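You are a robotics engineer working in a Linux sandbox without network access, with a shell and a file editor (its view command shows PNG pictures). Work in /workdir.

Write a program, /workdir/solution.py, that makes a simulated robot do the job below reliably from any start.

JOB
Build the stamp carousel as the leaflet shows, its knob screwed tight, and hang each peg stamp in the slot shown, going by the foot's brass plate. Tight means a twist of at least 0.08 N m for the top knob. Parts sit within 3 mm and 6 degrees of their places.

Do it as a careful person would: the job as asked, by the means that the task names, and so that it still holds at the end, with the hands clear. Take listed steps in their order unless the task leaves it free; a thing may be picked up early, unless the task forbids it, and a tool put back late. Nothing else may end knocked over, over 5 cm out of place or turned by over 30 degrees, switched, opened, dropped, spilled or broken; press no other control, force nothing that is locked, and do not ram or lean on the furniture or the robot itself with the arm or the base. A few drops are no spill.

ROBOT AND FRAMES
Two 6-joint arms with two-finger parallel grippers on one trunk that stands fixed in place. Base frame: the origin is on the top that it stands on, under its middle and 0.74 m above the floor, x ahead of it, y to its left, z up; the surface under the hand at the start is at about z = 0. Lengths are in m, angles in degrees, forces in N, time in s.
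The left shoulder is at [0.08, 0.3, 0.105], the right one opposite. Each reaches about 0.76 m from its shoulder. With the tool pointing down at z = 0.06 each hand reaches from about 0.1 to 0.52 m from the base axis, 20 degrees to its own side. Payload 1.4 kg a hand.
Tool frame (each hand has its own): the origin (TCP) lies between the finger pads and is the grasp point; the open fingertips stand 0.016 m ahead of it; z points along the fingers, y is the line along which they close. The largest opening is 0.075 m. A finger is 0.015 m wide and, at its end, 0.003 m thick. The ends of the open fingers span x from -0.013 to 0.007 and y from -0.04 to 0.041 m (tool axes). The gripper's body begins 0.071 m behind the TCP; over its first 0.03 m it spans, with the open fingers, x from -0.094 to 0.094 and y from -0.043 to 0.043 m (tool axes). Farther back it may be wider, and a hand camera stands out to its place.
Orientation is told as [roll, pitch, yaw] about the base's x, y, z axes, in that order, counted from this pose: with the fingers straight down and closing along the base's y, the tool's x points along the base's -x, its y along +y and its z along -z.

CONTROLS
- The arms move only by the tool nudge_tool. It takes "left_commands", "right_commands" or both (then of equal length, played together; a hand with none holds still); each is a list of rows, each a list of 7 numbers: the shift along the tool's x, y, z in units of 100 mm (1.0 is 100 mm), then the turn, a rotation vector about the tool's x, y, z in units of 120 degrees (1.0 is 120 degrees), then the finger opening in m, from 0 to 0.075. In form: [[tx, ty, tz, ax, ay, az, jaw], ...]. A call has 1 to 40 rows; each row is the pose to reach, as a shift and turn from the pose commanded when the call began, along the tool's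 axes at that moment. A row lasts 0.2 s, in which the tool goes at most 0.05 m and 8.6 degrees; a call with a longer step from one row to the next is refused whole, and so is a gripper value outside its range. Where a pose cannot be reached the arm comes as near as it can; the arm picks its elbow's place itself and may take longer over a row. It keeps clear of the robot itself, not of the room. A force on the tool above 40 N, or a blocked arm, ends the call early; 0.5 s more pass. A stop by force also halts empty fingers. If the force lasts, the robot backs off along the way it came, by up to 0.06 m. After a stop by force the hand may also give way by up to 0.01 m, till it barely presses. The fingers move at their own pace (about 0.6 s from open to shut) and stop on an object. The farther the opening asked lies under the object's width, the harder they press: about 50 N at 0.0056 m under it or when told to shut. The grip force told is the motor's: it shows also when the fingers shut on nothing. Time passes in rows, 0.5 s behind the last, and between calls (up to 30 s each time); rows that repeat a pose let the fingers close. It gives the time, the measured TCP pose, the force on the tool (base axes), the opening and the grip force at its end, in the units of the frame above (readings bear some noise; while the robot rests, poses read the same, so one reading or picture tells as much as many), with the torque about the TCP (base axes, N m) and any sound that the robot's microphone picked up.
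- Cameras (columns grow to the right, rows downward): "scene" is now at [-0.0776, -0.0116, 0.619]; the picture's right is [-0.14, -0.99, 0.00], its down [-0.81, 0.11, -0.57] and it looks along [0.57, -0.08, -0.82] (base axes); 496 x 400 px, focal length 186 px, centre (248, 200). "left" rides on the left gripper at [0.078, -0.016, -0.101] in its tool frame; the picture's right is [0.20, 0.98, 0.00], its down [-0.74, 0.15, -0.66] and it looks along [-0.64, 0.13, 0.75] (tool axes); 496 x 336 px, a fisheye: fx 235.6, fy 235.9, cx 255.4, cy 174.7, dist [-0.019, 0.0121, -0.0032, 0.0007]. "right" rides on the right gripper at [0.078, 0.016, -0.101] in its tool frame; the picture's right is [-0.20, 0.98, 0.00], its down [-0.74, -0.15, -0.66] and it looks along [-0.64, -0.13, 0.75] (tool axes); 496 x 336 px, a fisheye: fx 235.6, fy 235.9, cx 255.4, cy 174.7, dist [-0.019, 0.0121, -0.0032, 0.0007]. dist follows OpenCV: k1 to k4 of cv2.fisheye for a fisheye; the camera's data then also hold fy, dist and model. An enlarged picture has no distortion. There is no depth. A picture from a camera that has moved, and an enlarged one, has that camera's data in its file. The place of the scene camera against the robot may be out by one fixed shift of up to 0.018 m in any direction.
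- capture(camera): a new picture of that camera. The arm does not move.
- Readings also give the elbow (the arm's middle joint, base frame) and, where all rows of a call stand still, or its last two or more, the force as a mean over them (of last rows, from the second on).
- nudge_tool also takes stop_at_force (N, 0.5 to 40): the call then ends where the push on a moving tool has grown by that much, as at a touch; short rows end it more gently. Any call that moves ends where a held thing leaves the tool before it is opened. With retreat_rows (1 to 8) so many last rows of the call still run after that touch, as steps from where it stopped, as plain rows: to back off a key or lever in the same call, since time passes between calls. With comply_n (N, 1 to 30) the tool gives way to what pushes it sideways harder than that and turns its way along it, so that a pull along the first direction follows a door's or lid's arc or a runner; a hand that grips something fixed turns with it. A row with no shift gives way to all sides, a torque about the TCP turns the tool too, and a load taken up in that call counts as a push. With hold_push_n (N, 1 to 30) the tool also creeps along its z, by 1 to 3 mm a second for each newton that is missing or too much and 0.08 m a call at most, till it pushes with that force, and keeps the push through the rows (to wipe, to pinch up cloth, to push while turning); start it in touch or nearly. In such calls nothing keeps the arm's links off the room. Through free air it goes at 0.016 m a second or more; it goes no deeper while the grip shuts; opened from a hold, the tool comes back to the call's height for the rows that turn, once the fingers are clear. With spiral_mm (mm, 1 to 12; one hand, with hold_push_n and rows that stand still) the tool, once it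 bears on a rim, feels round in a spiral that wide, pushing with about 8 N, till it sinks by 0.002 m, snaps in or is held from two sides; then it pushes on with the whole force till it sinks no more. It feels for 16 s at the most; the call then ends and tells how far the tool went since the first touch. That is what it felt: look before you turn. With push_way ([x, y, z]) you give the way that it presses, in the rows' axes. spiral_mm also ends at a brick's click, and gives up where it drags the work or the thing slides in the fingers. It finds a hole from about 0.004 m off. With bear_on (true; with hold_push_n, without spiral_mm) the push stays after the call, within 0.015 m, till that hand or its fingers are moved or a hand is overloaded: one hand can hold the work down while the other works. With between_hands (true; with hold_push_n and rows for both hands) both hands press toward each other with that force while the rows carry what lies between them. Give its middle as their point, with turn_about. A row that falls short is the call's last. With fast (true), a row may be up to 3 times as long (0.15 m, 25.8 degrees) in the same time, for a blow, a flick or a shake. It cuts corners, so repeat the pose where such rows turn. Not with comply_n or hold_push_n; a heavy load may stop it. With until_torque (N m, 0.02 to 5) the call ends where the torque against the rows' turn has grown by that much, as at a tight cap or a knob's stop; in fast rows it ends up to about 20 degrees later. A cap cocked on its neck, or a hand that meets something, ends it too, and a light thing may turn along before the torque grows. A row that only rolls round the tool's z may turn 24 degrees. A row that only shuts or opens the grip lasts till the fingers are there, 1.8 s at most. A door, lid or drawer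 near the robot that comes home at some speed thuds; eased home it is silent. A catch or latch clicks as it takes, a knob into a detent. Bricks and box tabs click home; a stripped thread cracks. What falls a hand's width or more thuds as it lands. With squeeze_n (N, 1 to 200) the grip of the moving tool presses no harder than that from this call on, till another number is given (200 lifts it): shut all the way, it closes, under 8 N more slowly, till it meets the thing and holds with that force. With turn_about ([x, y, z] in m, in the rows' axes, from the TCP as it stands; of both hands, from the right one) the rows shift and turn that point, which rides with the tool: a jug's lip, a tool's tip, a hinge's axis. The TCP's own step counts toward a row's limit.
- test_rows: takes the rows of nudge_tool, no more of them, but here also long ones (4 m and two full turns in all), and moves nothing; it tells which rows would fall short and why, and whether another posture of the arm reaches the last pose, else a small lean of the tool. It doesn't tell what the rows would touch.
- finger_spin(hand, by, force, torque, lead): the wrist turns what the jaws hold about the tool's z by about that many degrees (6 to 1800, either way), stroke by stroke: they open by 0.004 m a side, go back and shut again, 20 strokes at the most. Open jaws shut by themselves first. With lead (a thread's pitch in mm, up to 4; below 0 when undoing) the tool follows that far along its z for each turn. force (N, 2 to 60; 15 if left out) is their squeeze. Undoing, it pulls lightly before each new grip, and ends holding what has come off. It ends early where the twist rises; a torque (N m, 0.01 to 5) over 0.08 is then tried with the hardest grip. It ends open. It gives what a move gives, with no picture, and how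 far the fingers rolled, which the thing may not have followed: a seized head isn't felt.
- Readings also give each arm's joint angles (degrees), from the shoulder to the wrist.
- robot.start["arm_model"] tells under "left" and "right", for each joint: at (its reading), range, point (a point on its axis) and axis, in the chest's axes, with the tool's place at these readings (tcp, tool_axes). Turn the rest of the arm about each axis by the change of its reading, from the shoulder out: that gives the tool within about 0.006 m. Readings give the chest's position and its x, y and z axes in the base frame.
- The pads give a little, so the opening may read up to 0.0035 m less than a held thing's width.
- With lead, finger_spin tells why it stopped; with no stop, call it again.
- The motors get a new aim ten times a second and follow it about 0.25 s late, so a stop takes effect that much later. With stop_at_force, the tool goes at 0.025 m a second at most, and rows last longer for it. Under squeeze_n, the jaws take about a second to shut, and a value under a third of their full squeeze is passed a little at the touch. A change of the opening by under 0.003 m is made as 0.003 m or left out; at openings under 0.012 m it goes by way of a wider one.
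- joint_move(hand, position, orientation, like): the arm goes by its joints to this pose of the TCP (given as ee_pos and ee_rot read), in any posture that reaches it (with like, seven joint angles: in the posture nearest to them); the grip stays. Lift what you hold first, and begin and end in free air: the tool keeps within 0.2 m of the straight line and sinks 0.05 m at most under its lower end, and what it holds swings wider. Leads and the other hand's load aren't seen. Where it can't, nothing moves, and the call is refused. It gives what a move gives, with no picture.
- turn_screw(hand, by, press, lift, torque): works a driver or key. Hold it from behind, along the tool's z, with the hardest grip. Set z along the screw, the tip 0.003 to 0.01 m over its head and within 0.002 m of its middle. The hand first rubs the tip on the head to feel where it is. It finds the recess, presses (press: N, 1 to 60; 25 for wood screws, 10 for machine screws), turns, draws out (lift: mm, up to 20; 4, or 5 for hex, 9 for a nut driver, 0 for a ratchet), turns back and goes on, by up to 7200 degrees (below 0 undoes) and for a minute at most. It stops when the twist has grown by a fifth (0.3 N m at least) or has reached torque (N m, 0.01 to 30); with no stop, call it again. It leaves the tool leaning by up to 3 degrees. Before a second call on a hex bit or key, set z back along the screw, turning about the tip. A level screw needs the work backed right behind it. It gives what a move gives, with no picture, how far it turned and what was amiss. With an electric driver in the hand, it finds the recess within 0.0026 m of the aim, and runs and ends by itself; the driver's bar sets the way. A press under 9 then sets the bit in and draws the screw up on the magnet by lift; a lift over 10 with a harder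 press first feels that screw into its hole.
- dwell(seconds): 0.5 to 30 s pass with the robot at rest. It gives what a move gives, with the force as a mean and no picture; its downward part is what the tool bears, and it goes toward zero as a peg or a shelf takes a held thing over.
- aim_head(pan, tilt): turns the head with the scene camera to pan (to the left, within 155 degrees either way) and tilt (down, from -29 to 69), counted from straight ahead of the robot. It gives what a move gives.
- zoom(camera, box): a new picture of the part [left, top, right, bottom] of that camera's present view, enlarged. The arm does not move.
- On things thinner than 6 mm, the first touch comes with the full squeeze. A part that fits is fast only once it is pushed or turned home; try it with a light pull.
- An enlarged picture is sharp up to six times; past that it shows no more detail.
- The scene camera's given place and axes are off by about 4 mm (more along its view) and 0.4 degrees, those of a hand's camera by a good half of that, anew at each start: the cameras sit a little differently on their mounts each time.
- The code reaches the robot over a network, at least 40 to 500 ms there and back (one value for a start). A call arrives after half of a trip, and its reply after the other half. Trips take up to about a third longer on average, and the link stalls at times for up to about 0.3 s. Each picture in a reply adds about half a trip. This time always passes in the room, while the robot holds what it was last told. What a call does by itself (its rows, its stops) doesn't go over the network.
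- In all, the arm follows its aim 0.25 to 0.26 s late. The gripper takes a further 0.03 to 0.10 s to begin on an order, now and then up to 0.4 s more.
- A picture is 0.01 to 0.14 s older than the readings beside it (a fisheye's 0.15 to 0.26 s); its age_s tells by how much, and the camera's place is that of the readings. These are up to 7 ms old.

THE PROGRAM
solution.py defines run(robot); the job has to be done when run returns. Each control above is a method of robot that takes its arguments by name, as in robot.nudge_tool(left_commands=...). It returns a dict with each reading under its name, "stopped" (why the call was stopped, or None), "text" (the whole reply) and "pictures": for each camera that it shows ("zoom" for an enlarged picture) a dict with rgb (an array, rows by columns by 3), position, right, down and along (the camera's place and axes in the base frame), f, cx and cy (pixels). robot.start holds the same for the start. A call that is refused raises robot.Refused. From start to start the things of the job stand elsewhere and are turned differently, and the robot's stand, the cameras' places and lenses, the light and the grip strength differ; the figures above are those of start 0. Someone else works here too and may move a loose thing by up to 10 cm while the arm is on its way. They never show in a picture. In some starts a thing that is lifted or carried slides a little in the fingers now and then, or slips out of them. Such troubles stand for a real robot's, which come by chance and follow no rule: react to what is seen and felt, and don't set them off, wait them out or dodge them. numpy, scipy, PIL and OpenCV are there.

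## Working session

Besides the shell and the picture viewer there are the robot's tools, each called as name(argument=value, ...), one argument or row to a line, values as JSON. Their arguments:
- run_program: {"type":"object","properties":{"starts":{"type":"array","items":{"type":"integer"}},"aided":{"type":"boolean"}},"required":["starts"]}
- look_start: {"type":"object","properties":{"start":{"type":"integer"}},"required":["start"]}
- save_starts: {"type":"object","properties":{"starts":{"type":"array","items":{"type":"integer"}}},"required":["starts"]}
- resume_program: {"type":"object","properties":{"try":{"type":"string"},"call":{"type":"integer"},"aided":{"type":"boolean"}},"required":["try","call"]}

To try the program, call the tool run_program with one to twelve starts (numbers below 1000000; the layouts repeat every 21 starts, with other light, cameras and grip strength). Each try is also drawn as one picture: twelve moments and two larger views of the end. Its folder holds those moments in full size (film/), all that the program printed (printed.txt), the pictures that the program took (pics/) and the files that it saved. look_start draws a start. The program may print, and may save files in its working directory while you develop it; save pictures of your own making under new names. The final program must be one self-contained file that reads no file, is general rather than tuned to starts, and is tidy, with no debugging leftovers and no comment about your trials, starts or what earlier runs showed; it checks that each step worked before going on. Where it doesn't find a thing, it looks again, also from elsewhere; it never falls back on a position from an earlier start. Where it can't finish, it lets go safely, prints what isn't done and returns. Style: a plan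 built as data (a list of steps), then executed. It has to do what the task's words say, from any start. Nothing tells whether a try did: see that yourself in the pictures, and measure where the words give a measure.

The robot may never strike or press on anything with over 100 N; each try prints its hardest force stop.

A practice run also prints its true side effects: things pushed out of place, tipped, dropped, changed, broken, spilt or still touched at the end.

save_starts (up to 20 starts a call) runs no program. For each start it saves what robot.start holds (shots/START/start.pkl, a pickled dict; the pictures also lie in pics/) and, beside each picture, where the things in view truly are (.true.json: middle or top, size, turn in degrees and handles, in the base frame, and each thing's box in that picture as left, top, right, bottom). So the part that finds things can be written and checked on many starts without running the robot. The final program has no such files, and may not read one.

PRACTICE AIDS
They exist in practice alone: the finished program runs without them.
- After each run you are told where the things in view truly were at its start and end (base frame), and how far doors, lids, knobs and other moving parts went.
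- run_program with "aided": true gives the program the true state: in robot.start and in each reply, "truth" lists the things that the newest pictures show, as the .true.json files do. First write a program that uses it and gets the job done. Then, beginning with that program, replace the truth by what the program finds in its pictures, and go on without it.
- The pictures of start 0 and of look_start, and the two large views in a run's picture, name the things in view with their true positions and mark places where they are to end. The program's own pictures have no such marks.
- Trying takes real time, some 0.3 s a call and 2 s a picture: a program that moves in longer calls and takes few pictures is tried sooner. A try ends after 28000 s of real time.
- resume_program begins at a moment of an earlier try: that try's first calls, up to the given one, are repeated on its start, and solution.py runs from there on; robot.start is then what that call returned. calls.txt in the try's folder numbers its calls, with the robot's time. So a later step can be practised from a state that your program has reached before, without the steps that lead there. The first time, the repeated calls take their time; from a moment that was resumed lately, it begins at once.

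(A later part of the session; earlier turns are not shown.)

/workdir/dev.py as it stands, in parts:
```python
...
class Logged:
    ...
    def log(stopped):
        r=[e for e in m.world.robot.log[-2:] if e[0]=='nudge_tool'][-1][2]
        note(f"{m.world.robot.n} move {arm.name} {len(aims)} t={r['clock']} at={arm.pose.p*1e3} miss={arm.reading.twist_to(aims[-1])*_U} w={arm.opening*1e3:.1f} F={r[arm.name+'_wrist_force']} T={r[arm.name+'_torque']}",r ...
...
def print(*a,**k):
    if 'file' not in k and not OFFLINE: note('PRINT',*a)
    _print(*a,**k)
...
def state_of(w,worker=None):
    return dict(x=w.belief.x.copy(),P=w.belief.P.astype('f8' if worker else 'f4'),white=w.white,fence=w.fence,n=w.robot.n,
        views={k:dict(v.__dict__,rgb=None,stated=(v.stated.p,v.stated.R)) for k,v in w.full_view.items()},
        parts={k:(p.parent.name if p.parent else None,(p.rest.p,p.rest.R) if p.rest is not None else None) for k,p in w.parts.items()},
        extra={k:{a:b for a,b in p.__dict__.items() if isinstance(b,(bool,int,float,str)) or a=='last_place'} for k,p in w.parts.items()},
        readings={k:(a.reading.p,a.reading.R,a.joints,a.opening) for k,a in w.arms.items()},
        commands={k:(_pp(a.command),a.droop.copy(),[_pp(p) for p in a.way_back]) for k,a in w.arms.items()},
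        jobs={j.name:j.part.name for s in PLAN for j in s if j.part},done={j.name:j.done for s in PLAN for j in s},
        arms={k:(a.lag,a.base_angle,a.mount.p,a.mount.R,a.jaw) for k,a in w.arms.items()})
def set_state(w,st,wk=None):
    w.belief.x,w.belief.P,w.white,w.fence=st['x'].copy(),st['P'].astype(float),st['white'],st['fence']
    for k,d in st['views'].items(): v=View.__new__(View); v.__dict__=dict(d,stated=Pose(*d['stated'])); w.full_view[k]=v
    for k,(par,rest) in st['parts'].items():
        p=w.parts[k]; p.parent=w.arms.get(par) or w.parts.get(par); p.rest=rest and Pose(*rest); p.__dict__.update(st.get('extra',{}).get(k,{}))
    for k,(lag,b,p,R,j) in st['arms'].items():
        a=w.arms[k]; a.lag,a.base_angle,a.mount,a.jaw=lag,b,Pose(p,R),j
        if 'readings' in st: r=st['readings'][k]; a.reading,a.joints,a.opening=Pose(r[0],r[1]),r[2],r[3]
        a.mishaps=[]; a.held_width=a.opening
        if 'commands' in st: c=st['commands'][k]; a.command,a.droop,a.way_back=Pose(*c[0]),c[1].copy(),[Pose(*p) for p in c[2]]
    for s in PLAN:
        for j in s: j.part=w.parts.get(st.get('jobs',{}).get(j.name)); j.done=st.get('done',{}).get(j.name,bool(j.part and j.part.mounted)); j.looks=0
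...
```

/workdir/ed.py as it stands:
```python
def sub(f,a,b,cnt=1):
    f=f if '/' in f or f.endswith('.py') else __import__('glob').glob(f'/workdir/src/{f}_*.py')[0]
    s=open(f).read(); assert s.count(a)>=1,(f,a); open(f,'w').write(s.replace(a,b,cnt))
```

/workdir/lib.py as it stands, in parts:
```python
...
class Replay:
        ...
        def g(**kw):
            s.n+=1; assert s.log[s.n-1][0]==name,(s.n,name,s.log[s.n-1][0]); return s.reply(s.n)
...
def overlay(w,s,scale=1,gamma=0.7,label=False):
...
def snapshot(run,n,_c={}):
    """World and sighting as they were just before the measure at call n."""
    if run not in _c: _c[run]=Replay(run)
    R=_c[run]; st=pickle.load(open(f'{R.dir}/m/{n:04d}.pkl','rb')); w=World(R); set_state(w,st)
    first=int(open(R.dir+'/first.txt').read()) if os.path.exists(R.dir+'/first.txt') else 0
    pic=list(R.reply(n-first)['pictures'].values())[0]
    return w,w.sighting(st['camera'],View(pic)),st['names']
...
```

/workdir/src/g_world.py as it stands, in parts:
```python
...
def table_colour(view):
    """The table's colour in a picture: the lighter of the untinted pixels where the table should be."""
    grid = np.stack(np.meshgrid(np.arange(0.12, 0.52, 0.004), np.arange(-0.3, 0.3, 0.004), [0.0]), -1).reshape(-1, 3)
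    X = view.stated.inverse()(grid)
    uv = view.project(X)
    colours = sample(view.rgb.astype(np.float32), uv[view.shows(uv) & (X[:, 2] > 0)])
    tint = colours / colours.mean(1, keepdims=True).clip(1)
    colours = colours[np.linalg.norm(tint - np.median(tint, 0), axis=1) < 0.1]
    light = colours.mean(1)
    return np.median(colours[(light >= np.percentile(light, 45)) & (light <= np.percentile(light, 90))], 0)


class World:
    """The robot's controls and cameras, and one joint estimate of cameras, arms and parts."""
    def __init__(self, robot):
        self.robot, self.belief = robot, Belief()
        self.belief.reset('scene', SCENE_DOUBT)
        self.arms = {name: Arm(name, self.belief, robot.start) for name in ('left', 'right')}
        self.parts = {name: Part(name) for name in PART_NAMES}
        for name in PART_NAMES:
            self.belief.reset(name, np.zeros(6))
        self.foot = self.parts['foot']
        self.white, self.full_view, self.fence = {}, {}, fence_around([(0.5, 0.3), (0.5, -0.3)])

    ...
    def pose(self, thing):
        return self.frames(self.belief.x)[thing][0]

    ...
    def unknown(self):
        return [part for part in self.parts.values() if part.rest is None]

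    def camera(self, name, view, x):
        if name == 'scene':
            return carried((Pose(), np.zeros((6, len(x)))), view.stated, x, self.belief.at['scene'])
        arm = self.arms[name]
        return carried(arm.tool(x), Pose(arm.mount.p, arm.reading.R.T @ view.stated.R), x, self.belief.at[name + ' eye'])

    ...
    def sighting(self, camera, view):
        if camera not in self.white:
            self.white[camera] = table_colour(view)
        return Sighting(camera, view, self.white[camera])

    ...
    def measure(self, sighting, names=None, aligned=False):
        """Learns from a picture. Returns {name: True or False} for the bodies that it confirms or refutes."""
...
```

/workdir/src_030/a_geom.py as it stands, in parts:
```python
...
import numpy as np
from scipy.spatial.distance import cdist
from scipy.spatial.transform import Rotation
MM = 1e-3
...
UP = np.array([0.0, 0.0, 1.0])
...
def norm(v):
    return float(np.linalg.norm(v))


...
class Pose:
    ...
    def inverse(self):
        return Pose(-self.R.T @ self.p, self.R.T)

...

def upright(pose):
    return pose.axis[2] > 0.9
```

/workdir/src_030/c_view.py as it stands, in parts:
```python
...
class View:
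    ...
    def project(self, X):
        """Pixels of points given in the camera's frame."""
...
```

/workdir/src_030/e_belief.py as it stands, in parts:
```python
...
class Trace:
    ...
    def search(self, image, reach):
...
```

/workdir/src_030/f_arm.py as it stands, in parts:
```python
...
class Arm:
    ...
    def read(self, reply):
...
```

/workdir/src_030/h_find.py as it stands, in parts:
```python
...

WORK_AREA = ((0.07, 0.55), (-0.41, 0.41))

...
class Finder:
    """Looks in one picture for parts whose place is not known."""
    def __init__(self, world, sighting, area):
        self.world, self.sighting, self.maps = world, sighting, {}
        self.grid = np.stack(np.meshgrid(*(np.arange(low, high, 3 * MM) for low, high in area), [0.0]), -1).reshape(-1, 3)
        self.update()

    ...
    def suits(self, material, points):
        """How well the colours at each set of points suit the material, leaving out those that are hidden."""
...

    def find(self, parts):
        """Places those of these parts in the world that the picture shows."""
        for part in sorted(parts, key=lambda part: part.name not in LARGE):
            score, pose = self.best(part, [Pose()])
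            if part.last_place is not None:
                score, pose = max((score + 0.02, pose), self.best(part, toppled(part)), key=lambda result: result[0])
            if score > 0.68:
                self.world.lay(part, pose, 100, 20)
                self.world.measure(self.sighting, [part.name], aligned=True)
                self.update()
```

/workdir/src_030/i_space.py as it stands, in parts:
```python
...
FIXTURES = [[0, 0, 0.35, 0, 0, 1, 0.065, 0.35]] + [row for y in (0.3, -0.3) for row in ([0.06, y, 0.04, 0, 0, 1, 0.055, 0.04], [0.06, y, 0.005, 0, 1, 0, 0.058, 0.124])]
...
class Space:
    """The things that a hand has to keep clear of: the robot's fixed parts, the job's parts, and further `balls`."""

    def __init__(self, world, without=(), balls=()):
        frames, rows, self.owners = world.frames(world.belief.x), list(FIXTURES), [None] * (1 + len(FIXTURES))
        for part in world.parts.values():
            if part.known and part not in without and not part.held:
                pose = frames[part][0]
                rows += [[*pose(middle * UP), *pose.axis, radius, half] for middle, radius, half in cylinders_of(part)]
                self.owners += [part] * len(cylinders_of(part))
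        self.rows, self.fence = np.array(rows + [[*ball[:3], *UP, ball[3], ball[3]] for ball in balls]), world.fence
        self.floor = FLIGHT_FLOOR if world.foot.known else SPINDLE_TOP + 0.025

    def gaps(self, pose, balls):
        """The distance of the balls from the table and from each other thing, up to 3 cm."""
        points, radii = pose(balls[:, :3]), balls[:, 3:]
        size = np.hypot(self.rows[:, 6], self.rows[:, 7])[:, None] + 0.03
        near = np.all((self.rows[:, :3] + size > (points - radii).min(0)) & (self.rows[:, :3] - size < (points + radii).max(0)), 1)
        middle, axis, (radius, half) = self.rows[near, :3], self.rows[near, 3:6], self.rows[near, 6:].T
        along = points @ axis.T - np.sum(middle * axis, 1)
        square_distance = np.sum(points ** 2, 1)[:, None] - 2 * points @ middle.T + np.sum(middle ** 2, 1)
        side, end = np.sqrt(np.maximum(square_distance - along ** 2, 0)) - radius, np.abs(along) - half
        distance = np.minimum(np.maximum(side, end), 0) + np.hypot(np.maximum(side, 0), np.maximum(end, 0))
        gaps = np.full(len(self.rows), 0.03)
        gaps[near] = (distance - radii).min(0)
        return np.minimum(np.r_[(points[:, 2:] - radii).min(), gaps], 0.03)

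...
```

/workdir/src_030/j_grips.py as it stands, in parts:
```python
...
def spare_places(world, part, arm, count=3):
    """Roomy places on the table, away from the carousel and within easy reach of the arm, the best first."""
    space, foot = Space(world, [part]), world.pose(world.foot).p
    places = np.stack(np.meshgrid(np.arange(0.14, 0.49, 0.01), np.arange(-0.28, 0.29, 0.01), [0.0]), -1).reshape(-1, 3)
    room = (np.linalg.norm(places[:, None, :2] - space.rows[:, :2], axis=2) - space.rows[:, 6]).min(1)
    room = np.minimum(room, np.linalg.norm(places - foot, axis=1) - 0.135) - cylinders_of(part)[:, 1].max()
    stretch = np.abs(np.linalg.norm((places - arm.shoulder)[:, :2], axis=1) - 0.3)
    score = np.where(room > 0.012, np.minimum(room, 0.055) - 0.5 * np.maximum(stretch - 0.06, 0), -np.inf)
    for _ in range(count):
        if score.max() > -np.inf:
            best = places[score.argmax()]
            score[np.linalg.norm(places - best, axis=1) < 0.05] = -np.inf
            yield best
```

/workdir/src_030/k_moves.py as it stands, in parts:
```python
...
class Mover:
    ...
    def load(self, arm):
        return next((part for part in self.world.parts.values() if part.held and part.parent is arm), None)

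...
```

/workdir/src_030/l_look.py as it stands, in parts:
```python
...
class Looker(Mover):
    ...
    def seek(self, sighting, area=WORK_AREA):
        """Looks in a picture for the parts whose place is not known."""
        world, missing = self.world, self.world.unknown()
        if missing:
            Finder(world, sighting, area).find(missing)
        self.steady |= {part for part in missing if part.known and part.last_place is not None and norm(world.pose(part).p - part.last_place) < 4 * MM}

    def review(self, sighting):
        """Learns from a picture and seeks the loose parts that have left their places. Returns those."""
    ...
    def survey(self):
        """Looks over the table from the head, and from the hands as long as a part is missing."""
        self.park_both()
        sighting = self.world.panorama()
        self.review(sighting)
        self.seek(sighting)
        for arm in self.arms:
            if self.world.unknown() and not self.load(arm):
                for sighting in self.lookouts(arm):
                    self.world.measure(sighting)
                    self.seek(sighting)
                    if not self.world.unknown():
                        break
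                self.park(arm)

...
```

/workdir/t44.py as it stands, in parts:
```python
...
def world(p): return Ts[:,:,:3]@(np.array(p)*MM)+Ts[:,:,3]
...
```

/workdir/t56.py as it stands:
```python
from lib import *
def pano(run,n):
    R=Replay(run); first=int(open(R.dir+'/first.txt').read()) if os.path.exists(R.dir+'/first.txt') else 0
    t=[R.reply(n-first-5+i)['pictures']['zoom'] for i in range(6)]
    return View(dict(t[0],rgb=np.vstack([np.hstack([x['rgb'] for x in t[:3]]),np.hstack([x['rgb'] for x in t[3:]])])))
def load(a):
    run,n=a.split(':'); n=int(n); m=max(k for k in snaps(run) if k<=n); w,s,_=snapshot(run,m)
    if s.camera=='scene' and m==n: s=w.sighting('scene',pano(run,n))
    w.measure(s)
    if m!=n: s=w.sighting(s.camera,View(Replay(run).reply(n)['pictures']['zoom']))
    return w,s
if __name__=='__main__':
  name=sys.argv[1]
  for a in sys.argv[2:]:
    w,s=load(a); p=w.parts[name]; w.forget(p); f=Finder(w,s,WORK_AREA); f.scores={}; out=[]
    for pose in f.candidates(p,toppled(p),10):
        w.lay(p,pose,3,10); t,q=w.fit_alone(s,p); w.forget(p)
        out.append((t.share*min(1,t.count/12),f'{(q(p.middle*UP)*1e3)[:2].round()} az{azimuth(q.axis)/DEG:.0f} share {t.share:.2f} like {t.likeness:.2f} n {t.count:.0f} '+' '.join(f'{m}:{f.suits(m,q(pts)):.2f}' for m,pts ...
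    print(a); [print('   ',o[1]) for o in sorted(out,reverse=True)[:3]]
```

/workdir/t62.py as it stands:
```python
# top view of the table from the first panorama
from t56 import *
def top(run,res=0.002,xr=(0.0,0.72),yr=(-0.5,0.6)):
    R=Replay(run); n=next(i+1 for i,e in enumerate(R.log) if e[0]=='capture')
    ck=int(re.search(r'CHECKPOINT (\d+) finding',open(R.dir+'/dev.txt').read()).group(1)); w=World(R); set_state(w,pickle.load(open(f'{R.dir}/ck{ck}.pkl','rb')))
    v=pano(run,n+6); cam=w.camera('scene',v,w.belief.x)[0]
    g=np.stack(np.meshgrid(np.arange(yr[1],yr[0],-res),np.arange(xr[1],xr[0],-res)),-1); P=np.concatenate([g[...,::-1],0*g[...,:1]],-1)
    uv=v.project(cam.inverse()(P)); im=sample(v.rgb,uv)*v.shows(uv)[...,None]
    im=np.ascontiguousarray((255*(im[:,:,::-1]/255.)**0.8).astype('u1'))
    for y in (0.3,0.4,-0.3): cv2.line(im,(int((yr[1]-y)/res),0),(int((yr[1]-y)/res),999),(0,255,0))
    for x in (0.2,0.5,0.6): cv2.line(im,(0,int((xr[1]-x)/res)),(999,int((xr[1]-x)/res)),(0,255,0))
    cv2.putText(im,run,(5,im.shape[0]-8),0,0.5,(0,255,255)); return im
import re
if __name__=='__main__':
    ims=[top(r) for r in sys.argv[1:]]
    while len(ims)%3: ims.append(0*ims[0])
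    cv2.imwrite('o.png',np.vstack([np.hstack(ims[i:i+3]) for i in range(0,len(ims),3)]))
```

View /workdir/o.png

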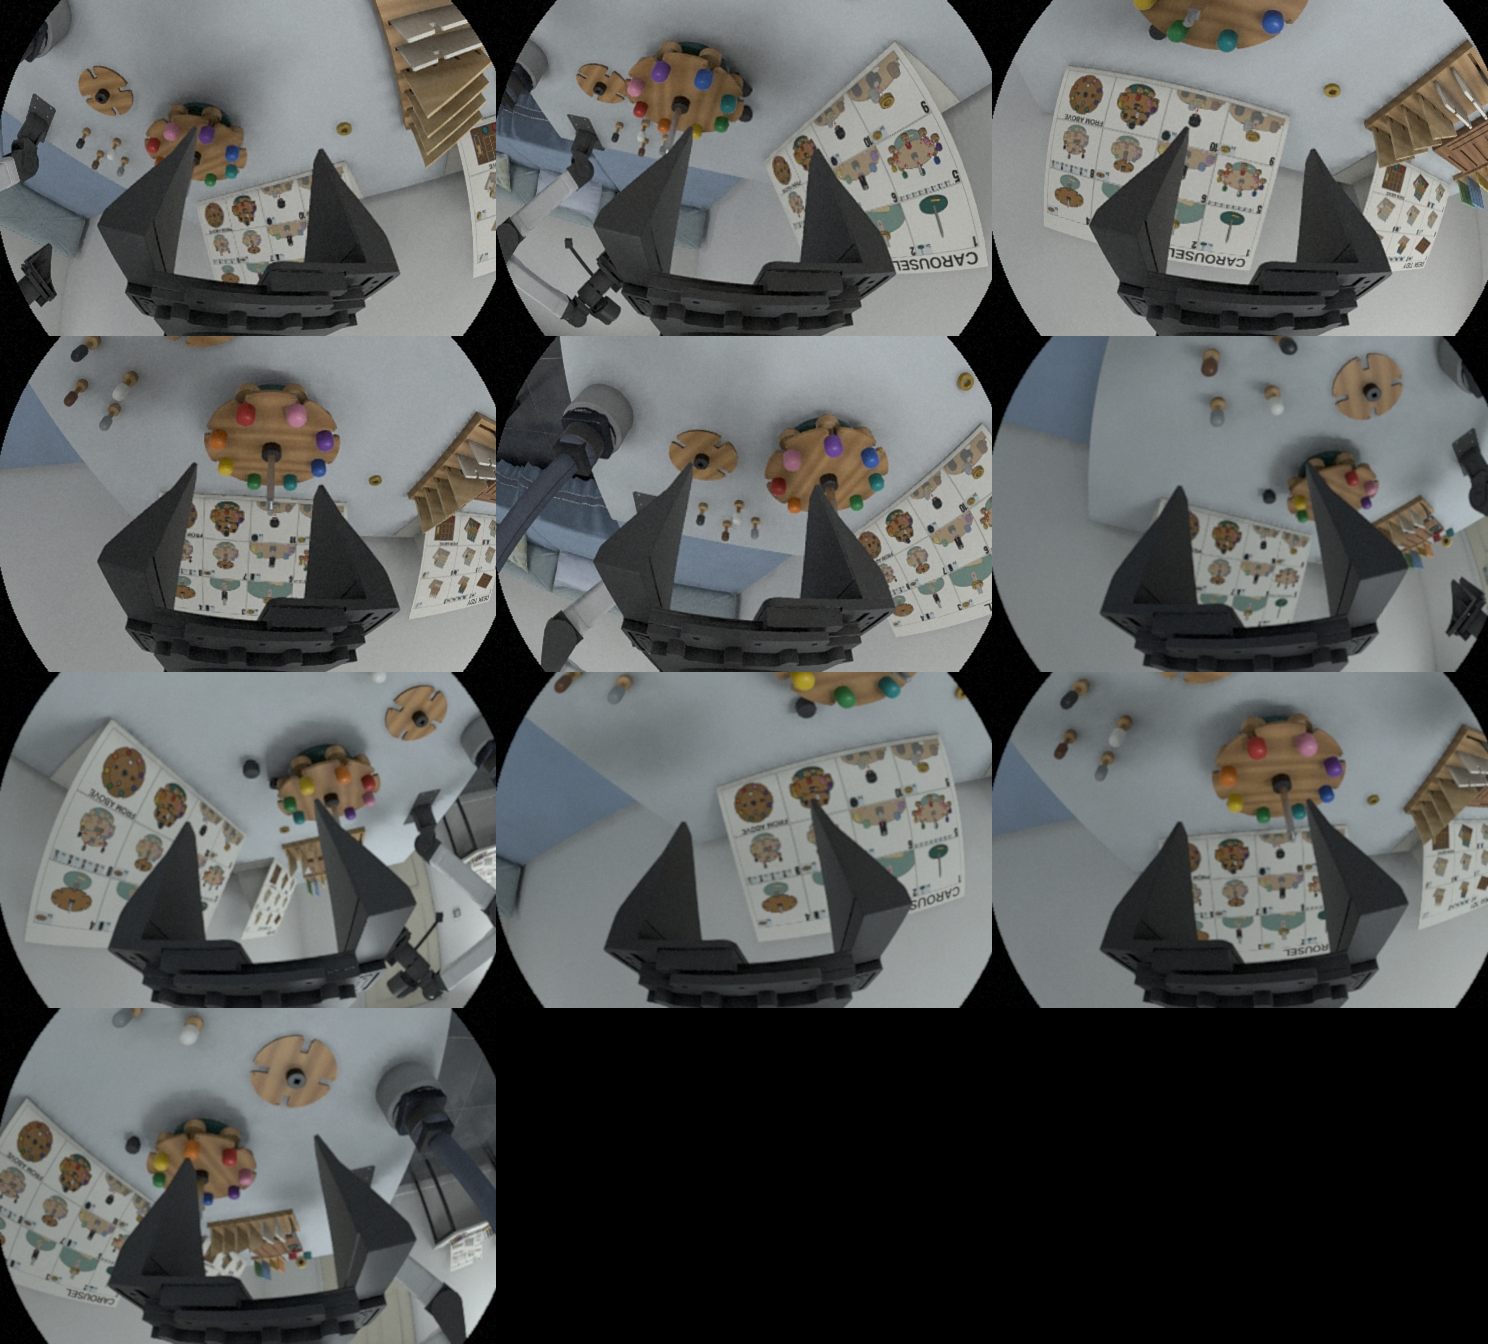

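```bash
cd /workdir && python3 - <<'E'
from lib import *
run='030_start25'; ims=[]
for n,c in ((309,(225,90)),(320,(300,95)),(311,(215,30))):
    w,s,_=snapshot(run,n); w.measure(s); im=overlay(w,s,4); raw=cv2.resize((255*(s.view.rgb[:,:,::-1]/255.)**0.7).astype('u1'),None,fx=4,fy=4,interpolation=cv2.INTER_CUBIC)
    x0,y0=c[0]*4-250,max(0,c[1]*4-200); ims.append(np.vstack([raw[y0:y0+400,x0:x0+500],im[y0:y0+400,x0:x0+500]]))
    if n==309:
        cam=w.camera('left',s.view,w.belief.x)[0]; g=np.stack(np.meshgrid(np.arange(0.3,0.55,0.001),np.arange(-0.1,0.15,0.001),[0.01]),-1).reshape(-1,3)
        uv=s.view.project(cam.inverse()(g)); print(g[np.linalg.norm(uv-[249,88],axis=1).argmin()],w.pose(w.foot).p,w.pose(w.parts['knob']).p)
cv2.imwrite('o.png',np.hstack(ims))
R=Replay(run)
for n in (295,296): print([l for l in R.log[n-1][2]['text'].split('\n') if 'joint' not in l and not l.startswith(('left_','right_'))])
E
```

```text
[0.42 0.03 0.01] [0.33 0.03 0.  ] [ 0.44 -0.02  0.  ]
['clock: 501.9', 'chest position: [0.0001, 0.0001, 0.105]', 'chest axes: [[1.0, 0.0, 0.0], [0.0, 1.0, 0.0], [0.0, 0.0, 1.0]]', 'head pan, tilt: [0.0, 54.9]', 'stopped in row 5 (right hand): the held thing left the tool; the commanded pose is now the measured one']
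['clock: 503.6', 'chest position: [0.0001, 0.0001, 0.105]', 'chest axes: [[1.0, 0.0, 0.0], [0.0, 1.0, 0.0], [0.0, 0.0, 1.0]]', 'head pan, tilt: [0.0, 54.9]']
```

View /workdir/o.png

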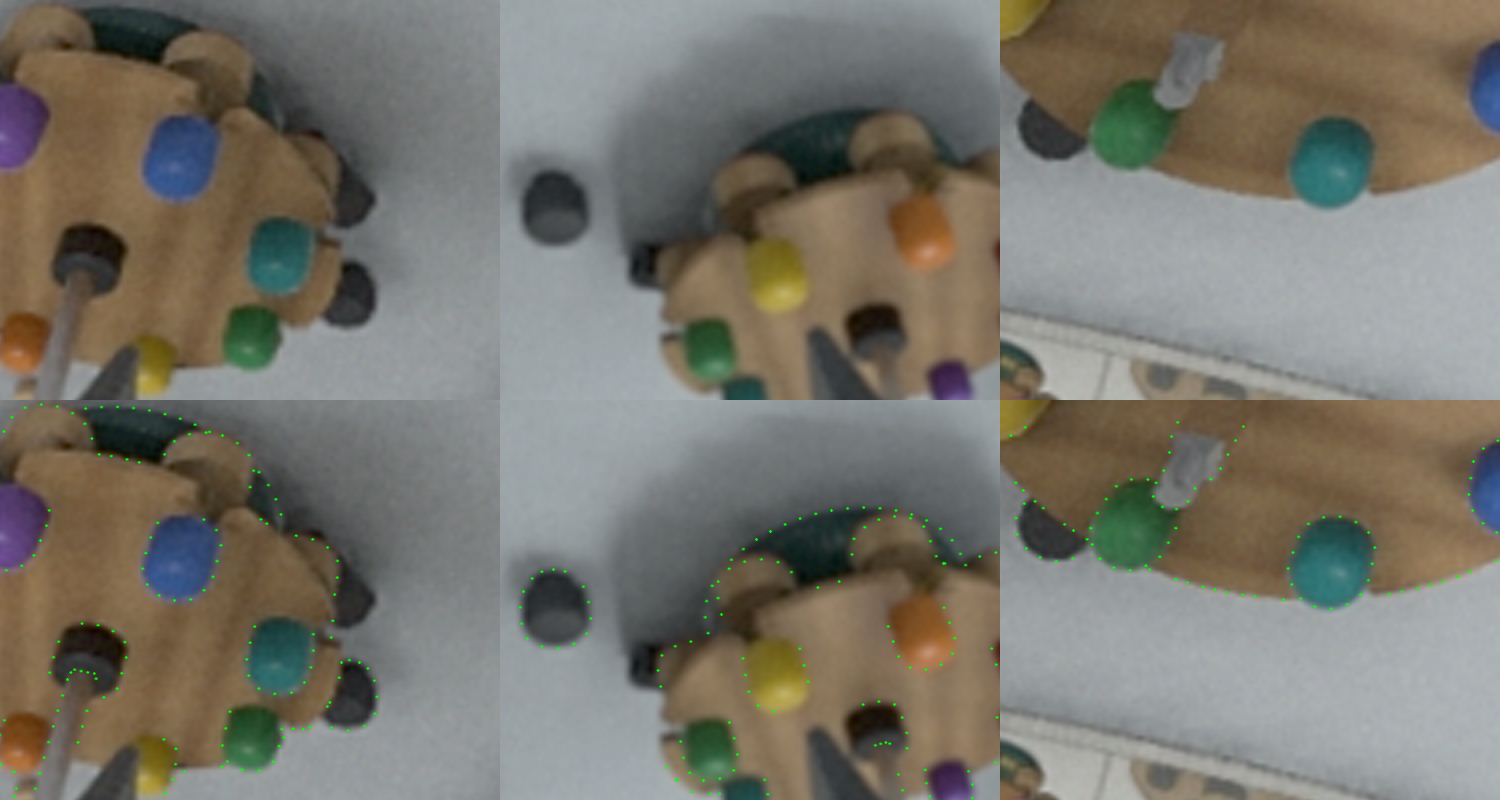

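```bash
cd /workdir
python3 - <<'E'
from ed import sub
sub('a','from scipy.spatial.distance import cdist','from scipy.spatial import ConvexHull\nfrom scipy.spatial.distance import cdist')
sub('a','''def upright(pose):''','''def table_grid(area, pitch):
    """Rows of points on the table within ((x from, to), (y from, to))."""
    return np.stack(np.meshgrid(*(np.arange(low, high, pitch) for low, high in area), [0.0]), -1)[:, :, 0]


def upright(pose):''')
sub('g',"np.stack(np.meshgrid(np.arange(0.12, 0.52, 0.004), np.arange(-0.3, 0.3, 0.004), [0.0]), -1).reshape(-1, 3)","table_grid(((0.12, 0.52), (-0.3, 0.3)), 4 * MM).reshape(-1, 3)")
sub('g',"self.white, self.full_view, self.fence = {}, {}, fence_around","self.white, self.full_view, self.clutter, self.fence = {}, {}, [], fence_around")
sub('h',"np.stack(np.meshgrid(*(np.arange(low, high, 3 * MM) for low, high in area), [0.0]), -1).reshape(-1, 3)","table_grid(area, 3 * MM).reshape(-1, 3)")
sub('j',"np.stack(np.meshgrid(np.arange(0.14, 0.49, 0.01), np.arange(-0.28, 0.29, 0.01), [0.0]), -1).reshape(-1, 3)","table_grid(((0.14, 0.49), (-0.28, 0.29)), 0.01).reshape(-1, 3)")
sub('h',"WORK_AREA = ((0.07, 0.55), (-0.41, 0.41))","WORK_AREA, CLUTTER_HEIGHT = ((0.07, 0.55), (-0.41, 0.41)), 0.105")
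sub('h','''    def find(self, parts):''','''    def clutter(self):
        """The faces (normal, offset) of a block round each large wooden thing that is no part of the job."""
        places = table_grid(((0.07, 0.62), (-0.52, 0.52)), 2 * MM)
        wood = (self.suits('wood', places[:, :, None]) > 0.3).astype(np.uint8)
        wood = cv2.morphologyEx(cv2.morphologyEx(wood, cv2.MORPH_OPEN, np.ones((3, 3))), cv2.MORPH_CLOSE, np.ones((5, 5)))
        count, labels = cv2.connectedComponents(wood)
        patches = [places[labels == k] for k in range(1, count)]
        return [ConvexHull(np.vstack([patch, patch + CLUTTER_HEIGHT * UP])).equations for patch in patches if len(patch) * (2 * MM) ** 2 > 0.01]

    def find(self, parts):''')
sub('i','''the robot's fixed parts, the job's parts, and further `balls`."""''','''other things on the table, the robot's fixed parts, the job's parts, and further `balls`."""''')
sub('i',"list(FIXTURES), [None] * (1 + len(FIXTURES))","list(FIXTURES), [None] * (2 + len(FIXTURES))")
sub('i',"self.rows, self.fence = np.array(rows + [[*ball[:3], *UP, ball[3], ball[3]] for ball in balls]), world.fence","self.rows = np.array(rows + [[*ball[:3], *UP, ball[3], ball[3]] for ball in balls])\n        self.clutter, self.fence = world.clutter, world.fence")
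sub('i','''"""The distance of the balls from the table and from each other thing, up to 3 cm."""''','''"""The distance of the balls from the table, from the clutter and from each other thing, up to 3 cm."""''')
sub('i',"        return np.minimum(np.r_[(points[:, 2:] - radii).min(), gaps], 0.03)","        clutter = min((((points @ faces[:, :3].T + faces[:, 3]).max(1, keepdims=True) - radii).min() for faces in self.clutter), default=1)\n        return np.minimum(np.r_[(points[:, 2:] - radii).min(), clutter, gaps], 0.03)")
sub('l','''        self.review(sighting)
        self.seek(sighting)
        for arm''','''        self.review(sighting)
        self.seek(sighting)
        if not any(part.keyed for part in self.world.unknown()):
            self.world.clutter = Finder(self.world, sighting, WORK_AREA).clutter()
        for arm''')
s=open('dev.py').read()
s=s.replace("fence=w.fence,n=","fence=w.fence,clutter=w.clutter,n=").replace("    for k,d in st['views'].items(): v=","    w.clutter=st.get('clutter',[])\n    for k,d in st['views'].items(): v=")
open('dev.py','w').write(s)
E
cat > t65.py <<'E'
# clutter blocks from the survey panorama at the end of get_ready
from t62 import *
def ready(run):
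    R=Replay(run); ck=int(re.search(r'CHECKPOINT (\d+) finding',open(R.dir+'/dev.txt').read()).group(1)); w=World(R); set_state(w,pickle.load(open(f'{R.dir}/ck{ck}.pkl','rb')))
    n=max(i+1 for i,e in enumerate(R.log[:ck]) if e[0]=='zoom'); s=w.sighting('scene',pano(run,n)); t=time.time(); w.clutter=Finder(w,s,WORK_AREA).clutter(); return w,time.time()-t
if __name__=='__main__':
  ims=[]
  for run in sys.argv[1:]:
    w,t=ready(run); g=table_grid(((0,0.72),(-0.5,0.6)),0.002); im=top(run)
    for f in w.clutter:
        ins=((g+0.05*UP)@f[:,:3].T+f[:,3]).max(-1)<0; P=g[ins]
        print(run,len(f),'faces x',P[:,0].min(),P[:,0].max(),'edge y',[round(P[abs(P[:,0]-x)<0.002][:,1].min(),3) for x in (0.25,0.35,0.45) if (abs(P[:,0]-x)<0.002).any()],'t %.2f'%t)
        cs,_=cv2.findContours(np.ascontiguousarray(ins.T[::-1,::-1]).astype('u1'),0,1); cv2.drawContours(im,cs,-1,(0,0,255))
    ims.append(im[:,:280])
  while len(ims)%6: ims.append(0*ims[0])
  cv2.imwrite('o.png',np.vstack([np.hstack(ims[i:i+6]) for i in range(0,min(12,len(ims)),6)]))
E
python3 t65.py $(ls -d runs/030_* runs/028_* | sed 's#runs/##')
```

```text
028_start11 64 faces x 0.234 0.5700000000000001 edge y [np.float64(0.348), np.float64(0.348), np.float64(0.348)] t 0.18
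028_start13 60 faces x 0.24 0.5760000000000001 edge y [np.float64(0.344), np.float64(0.344), np.float64(0.344)] t 0.13
028_start17 56 faces x 0.23800000000000002 0.5740000000000001 edge y [np.float64(0.338), np.float64(0.338), np.float64(0.338)] t 0.13
028_start19 64 faces x 0.24 0.578 edge y [np.float64(0.34), np.float64(0.34), np.float64(0.34)] t 0.13
028_start22 56 faces x 0.242 0.578 edge y [np.float64(0.342), np.float64(0.342), np.float64(0.342)] t 0.13
028_start23 60 faces x 0.242 0.578 edge y [np.float64(0.342), np.float64(0.342), np.float64(0.342)] t 0.13
028_start30 56 faces x 0.23800000000000002 0.5740000000000001 edge y [np.float64(0.34), np.float64(0.34), np.float64(0.34)] t 0.14
028_start32 60 faces x 0.242 0.5760000000000001 edge y [np.float64(0.344), np.float64(0.344), np.float64(0.344)] t 0.13
028_start33 52 faces x 0.23800000000000002 0.5740000000000001 edge y [np.float64(0.342), np.float64(0.342), np.float64(0.342)] t 0.13
028_start34 56 faces x 0.23800000000000002 0.5720000000000001 edge y [np.float64(0.342), np.float64(0.342), np.float64(0.342)] t 0.13
028_start38 44 faces x 0.242 0.578 edge y [np.float64(0.344), np.float64(0.344), np.float64(0.344)] t 0.13
028_start40 60 faces x 0.242 0.578 edge y [np.float64(0.336), np.float64(0.336), np.float64(0.336)] t 0.14
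030_start24 72 faces x 0.23800000000000002 0.5760000000000001 edge y [np.float64(0.336), np.float64(0.336), np.float64(0.336)] t 0.13
030_start25 48 faces x 0.242 0.58 edge y [np.float64(0.346), np.float64(0.346), np.float64(0.346)] t 0.13
030_start26 56 faces x 0.234 0.5700000000000001 edge y [np.float64(0.346), np.float64(0.346), np.float64(0.346)] t 0.13
030_start27 56 faces x 0.242 0.58 edge y [np.float64(0.344), np.float64(0.344), np.float64(0.344)] t 0.13
030_start28 68 faces x 0.23800000000000002 0.5720000000000001 edge y [np.float64(0.342), np.float64(0.342), np.float64(0.342)] t 0.13
030_start29 60 faces x 0.23800000000000002 0.5740000000000001 edge y [np.float64(0.336), np.float64(0.336), np.float64(0.336)] t 0.13
030_start31 52 faces x 0.242 0.58 edge y [np.float64(0.344), np.float64(0.344), np.float64(0.344)] t 0.13
030_start35 48 faces x 0.23600000000000002 0.5740000000000001 edge y [np.float64(0.346), np.float64(0.346), np.float64(0.346)] t 0.13
030_start36 60 faces x 0.24 0.578 edge y [np.float64(0.338), np.float64(0.338), np.float64(0.338)] t 0.13
030_start37 56 faces x 0.248 0.584 edge y [np.float64(0.34), np.float64(0.34), np.float64(0.34)] t 0.13
030_start39 52 faces x 0.23600000000000002 0.5720000000000001 edge y [np.float64(0.348), np.float64(0.348), np.float64(0.348)] t 0.16
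030_start42 52 faces x 0.23600000000000002 0.5720000000000001 edge y [np.float64(0.346), np.float64(0.346), np.float64(0.346)] t 0.13
```

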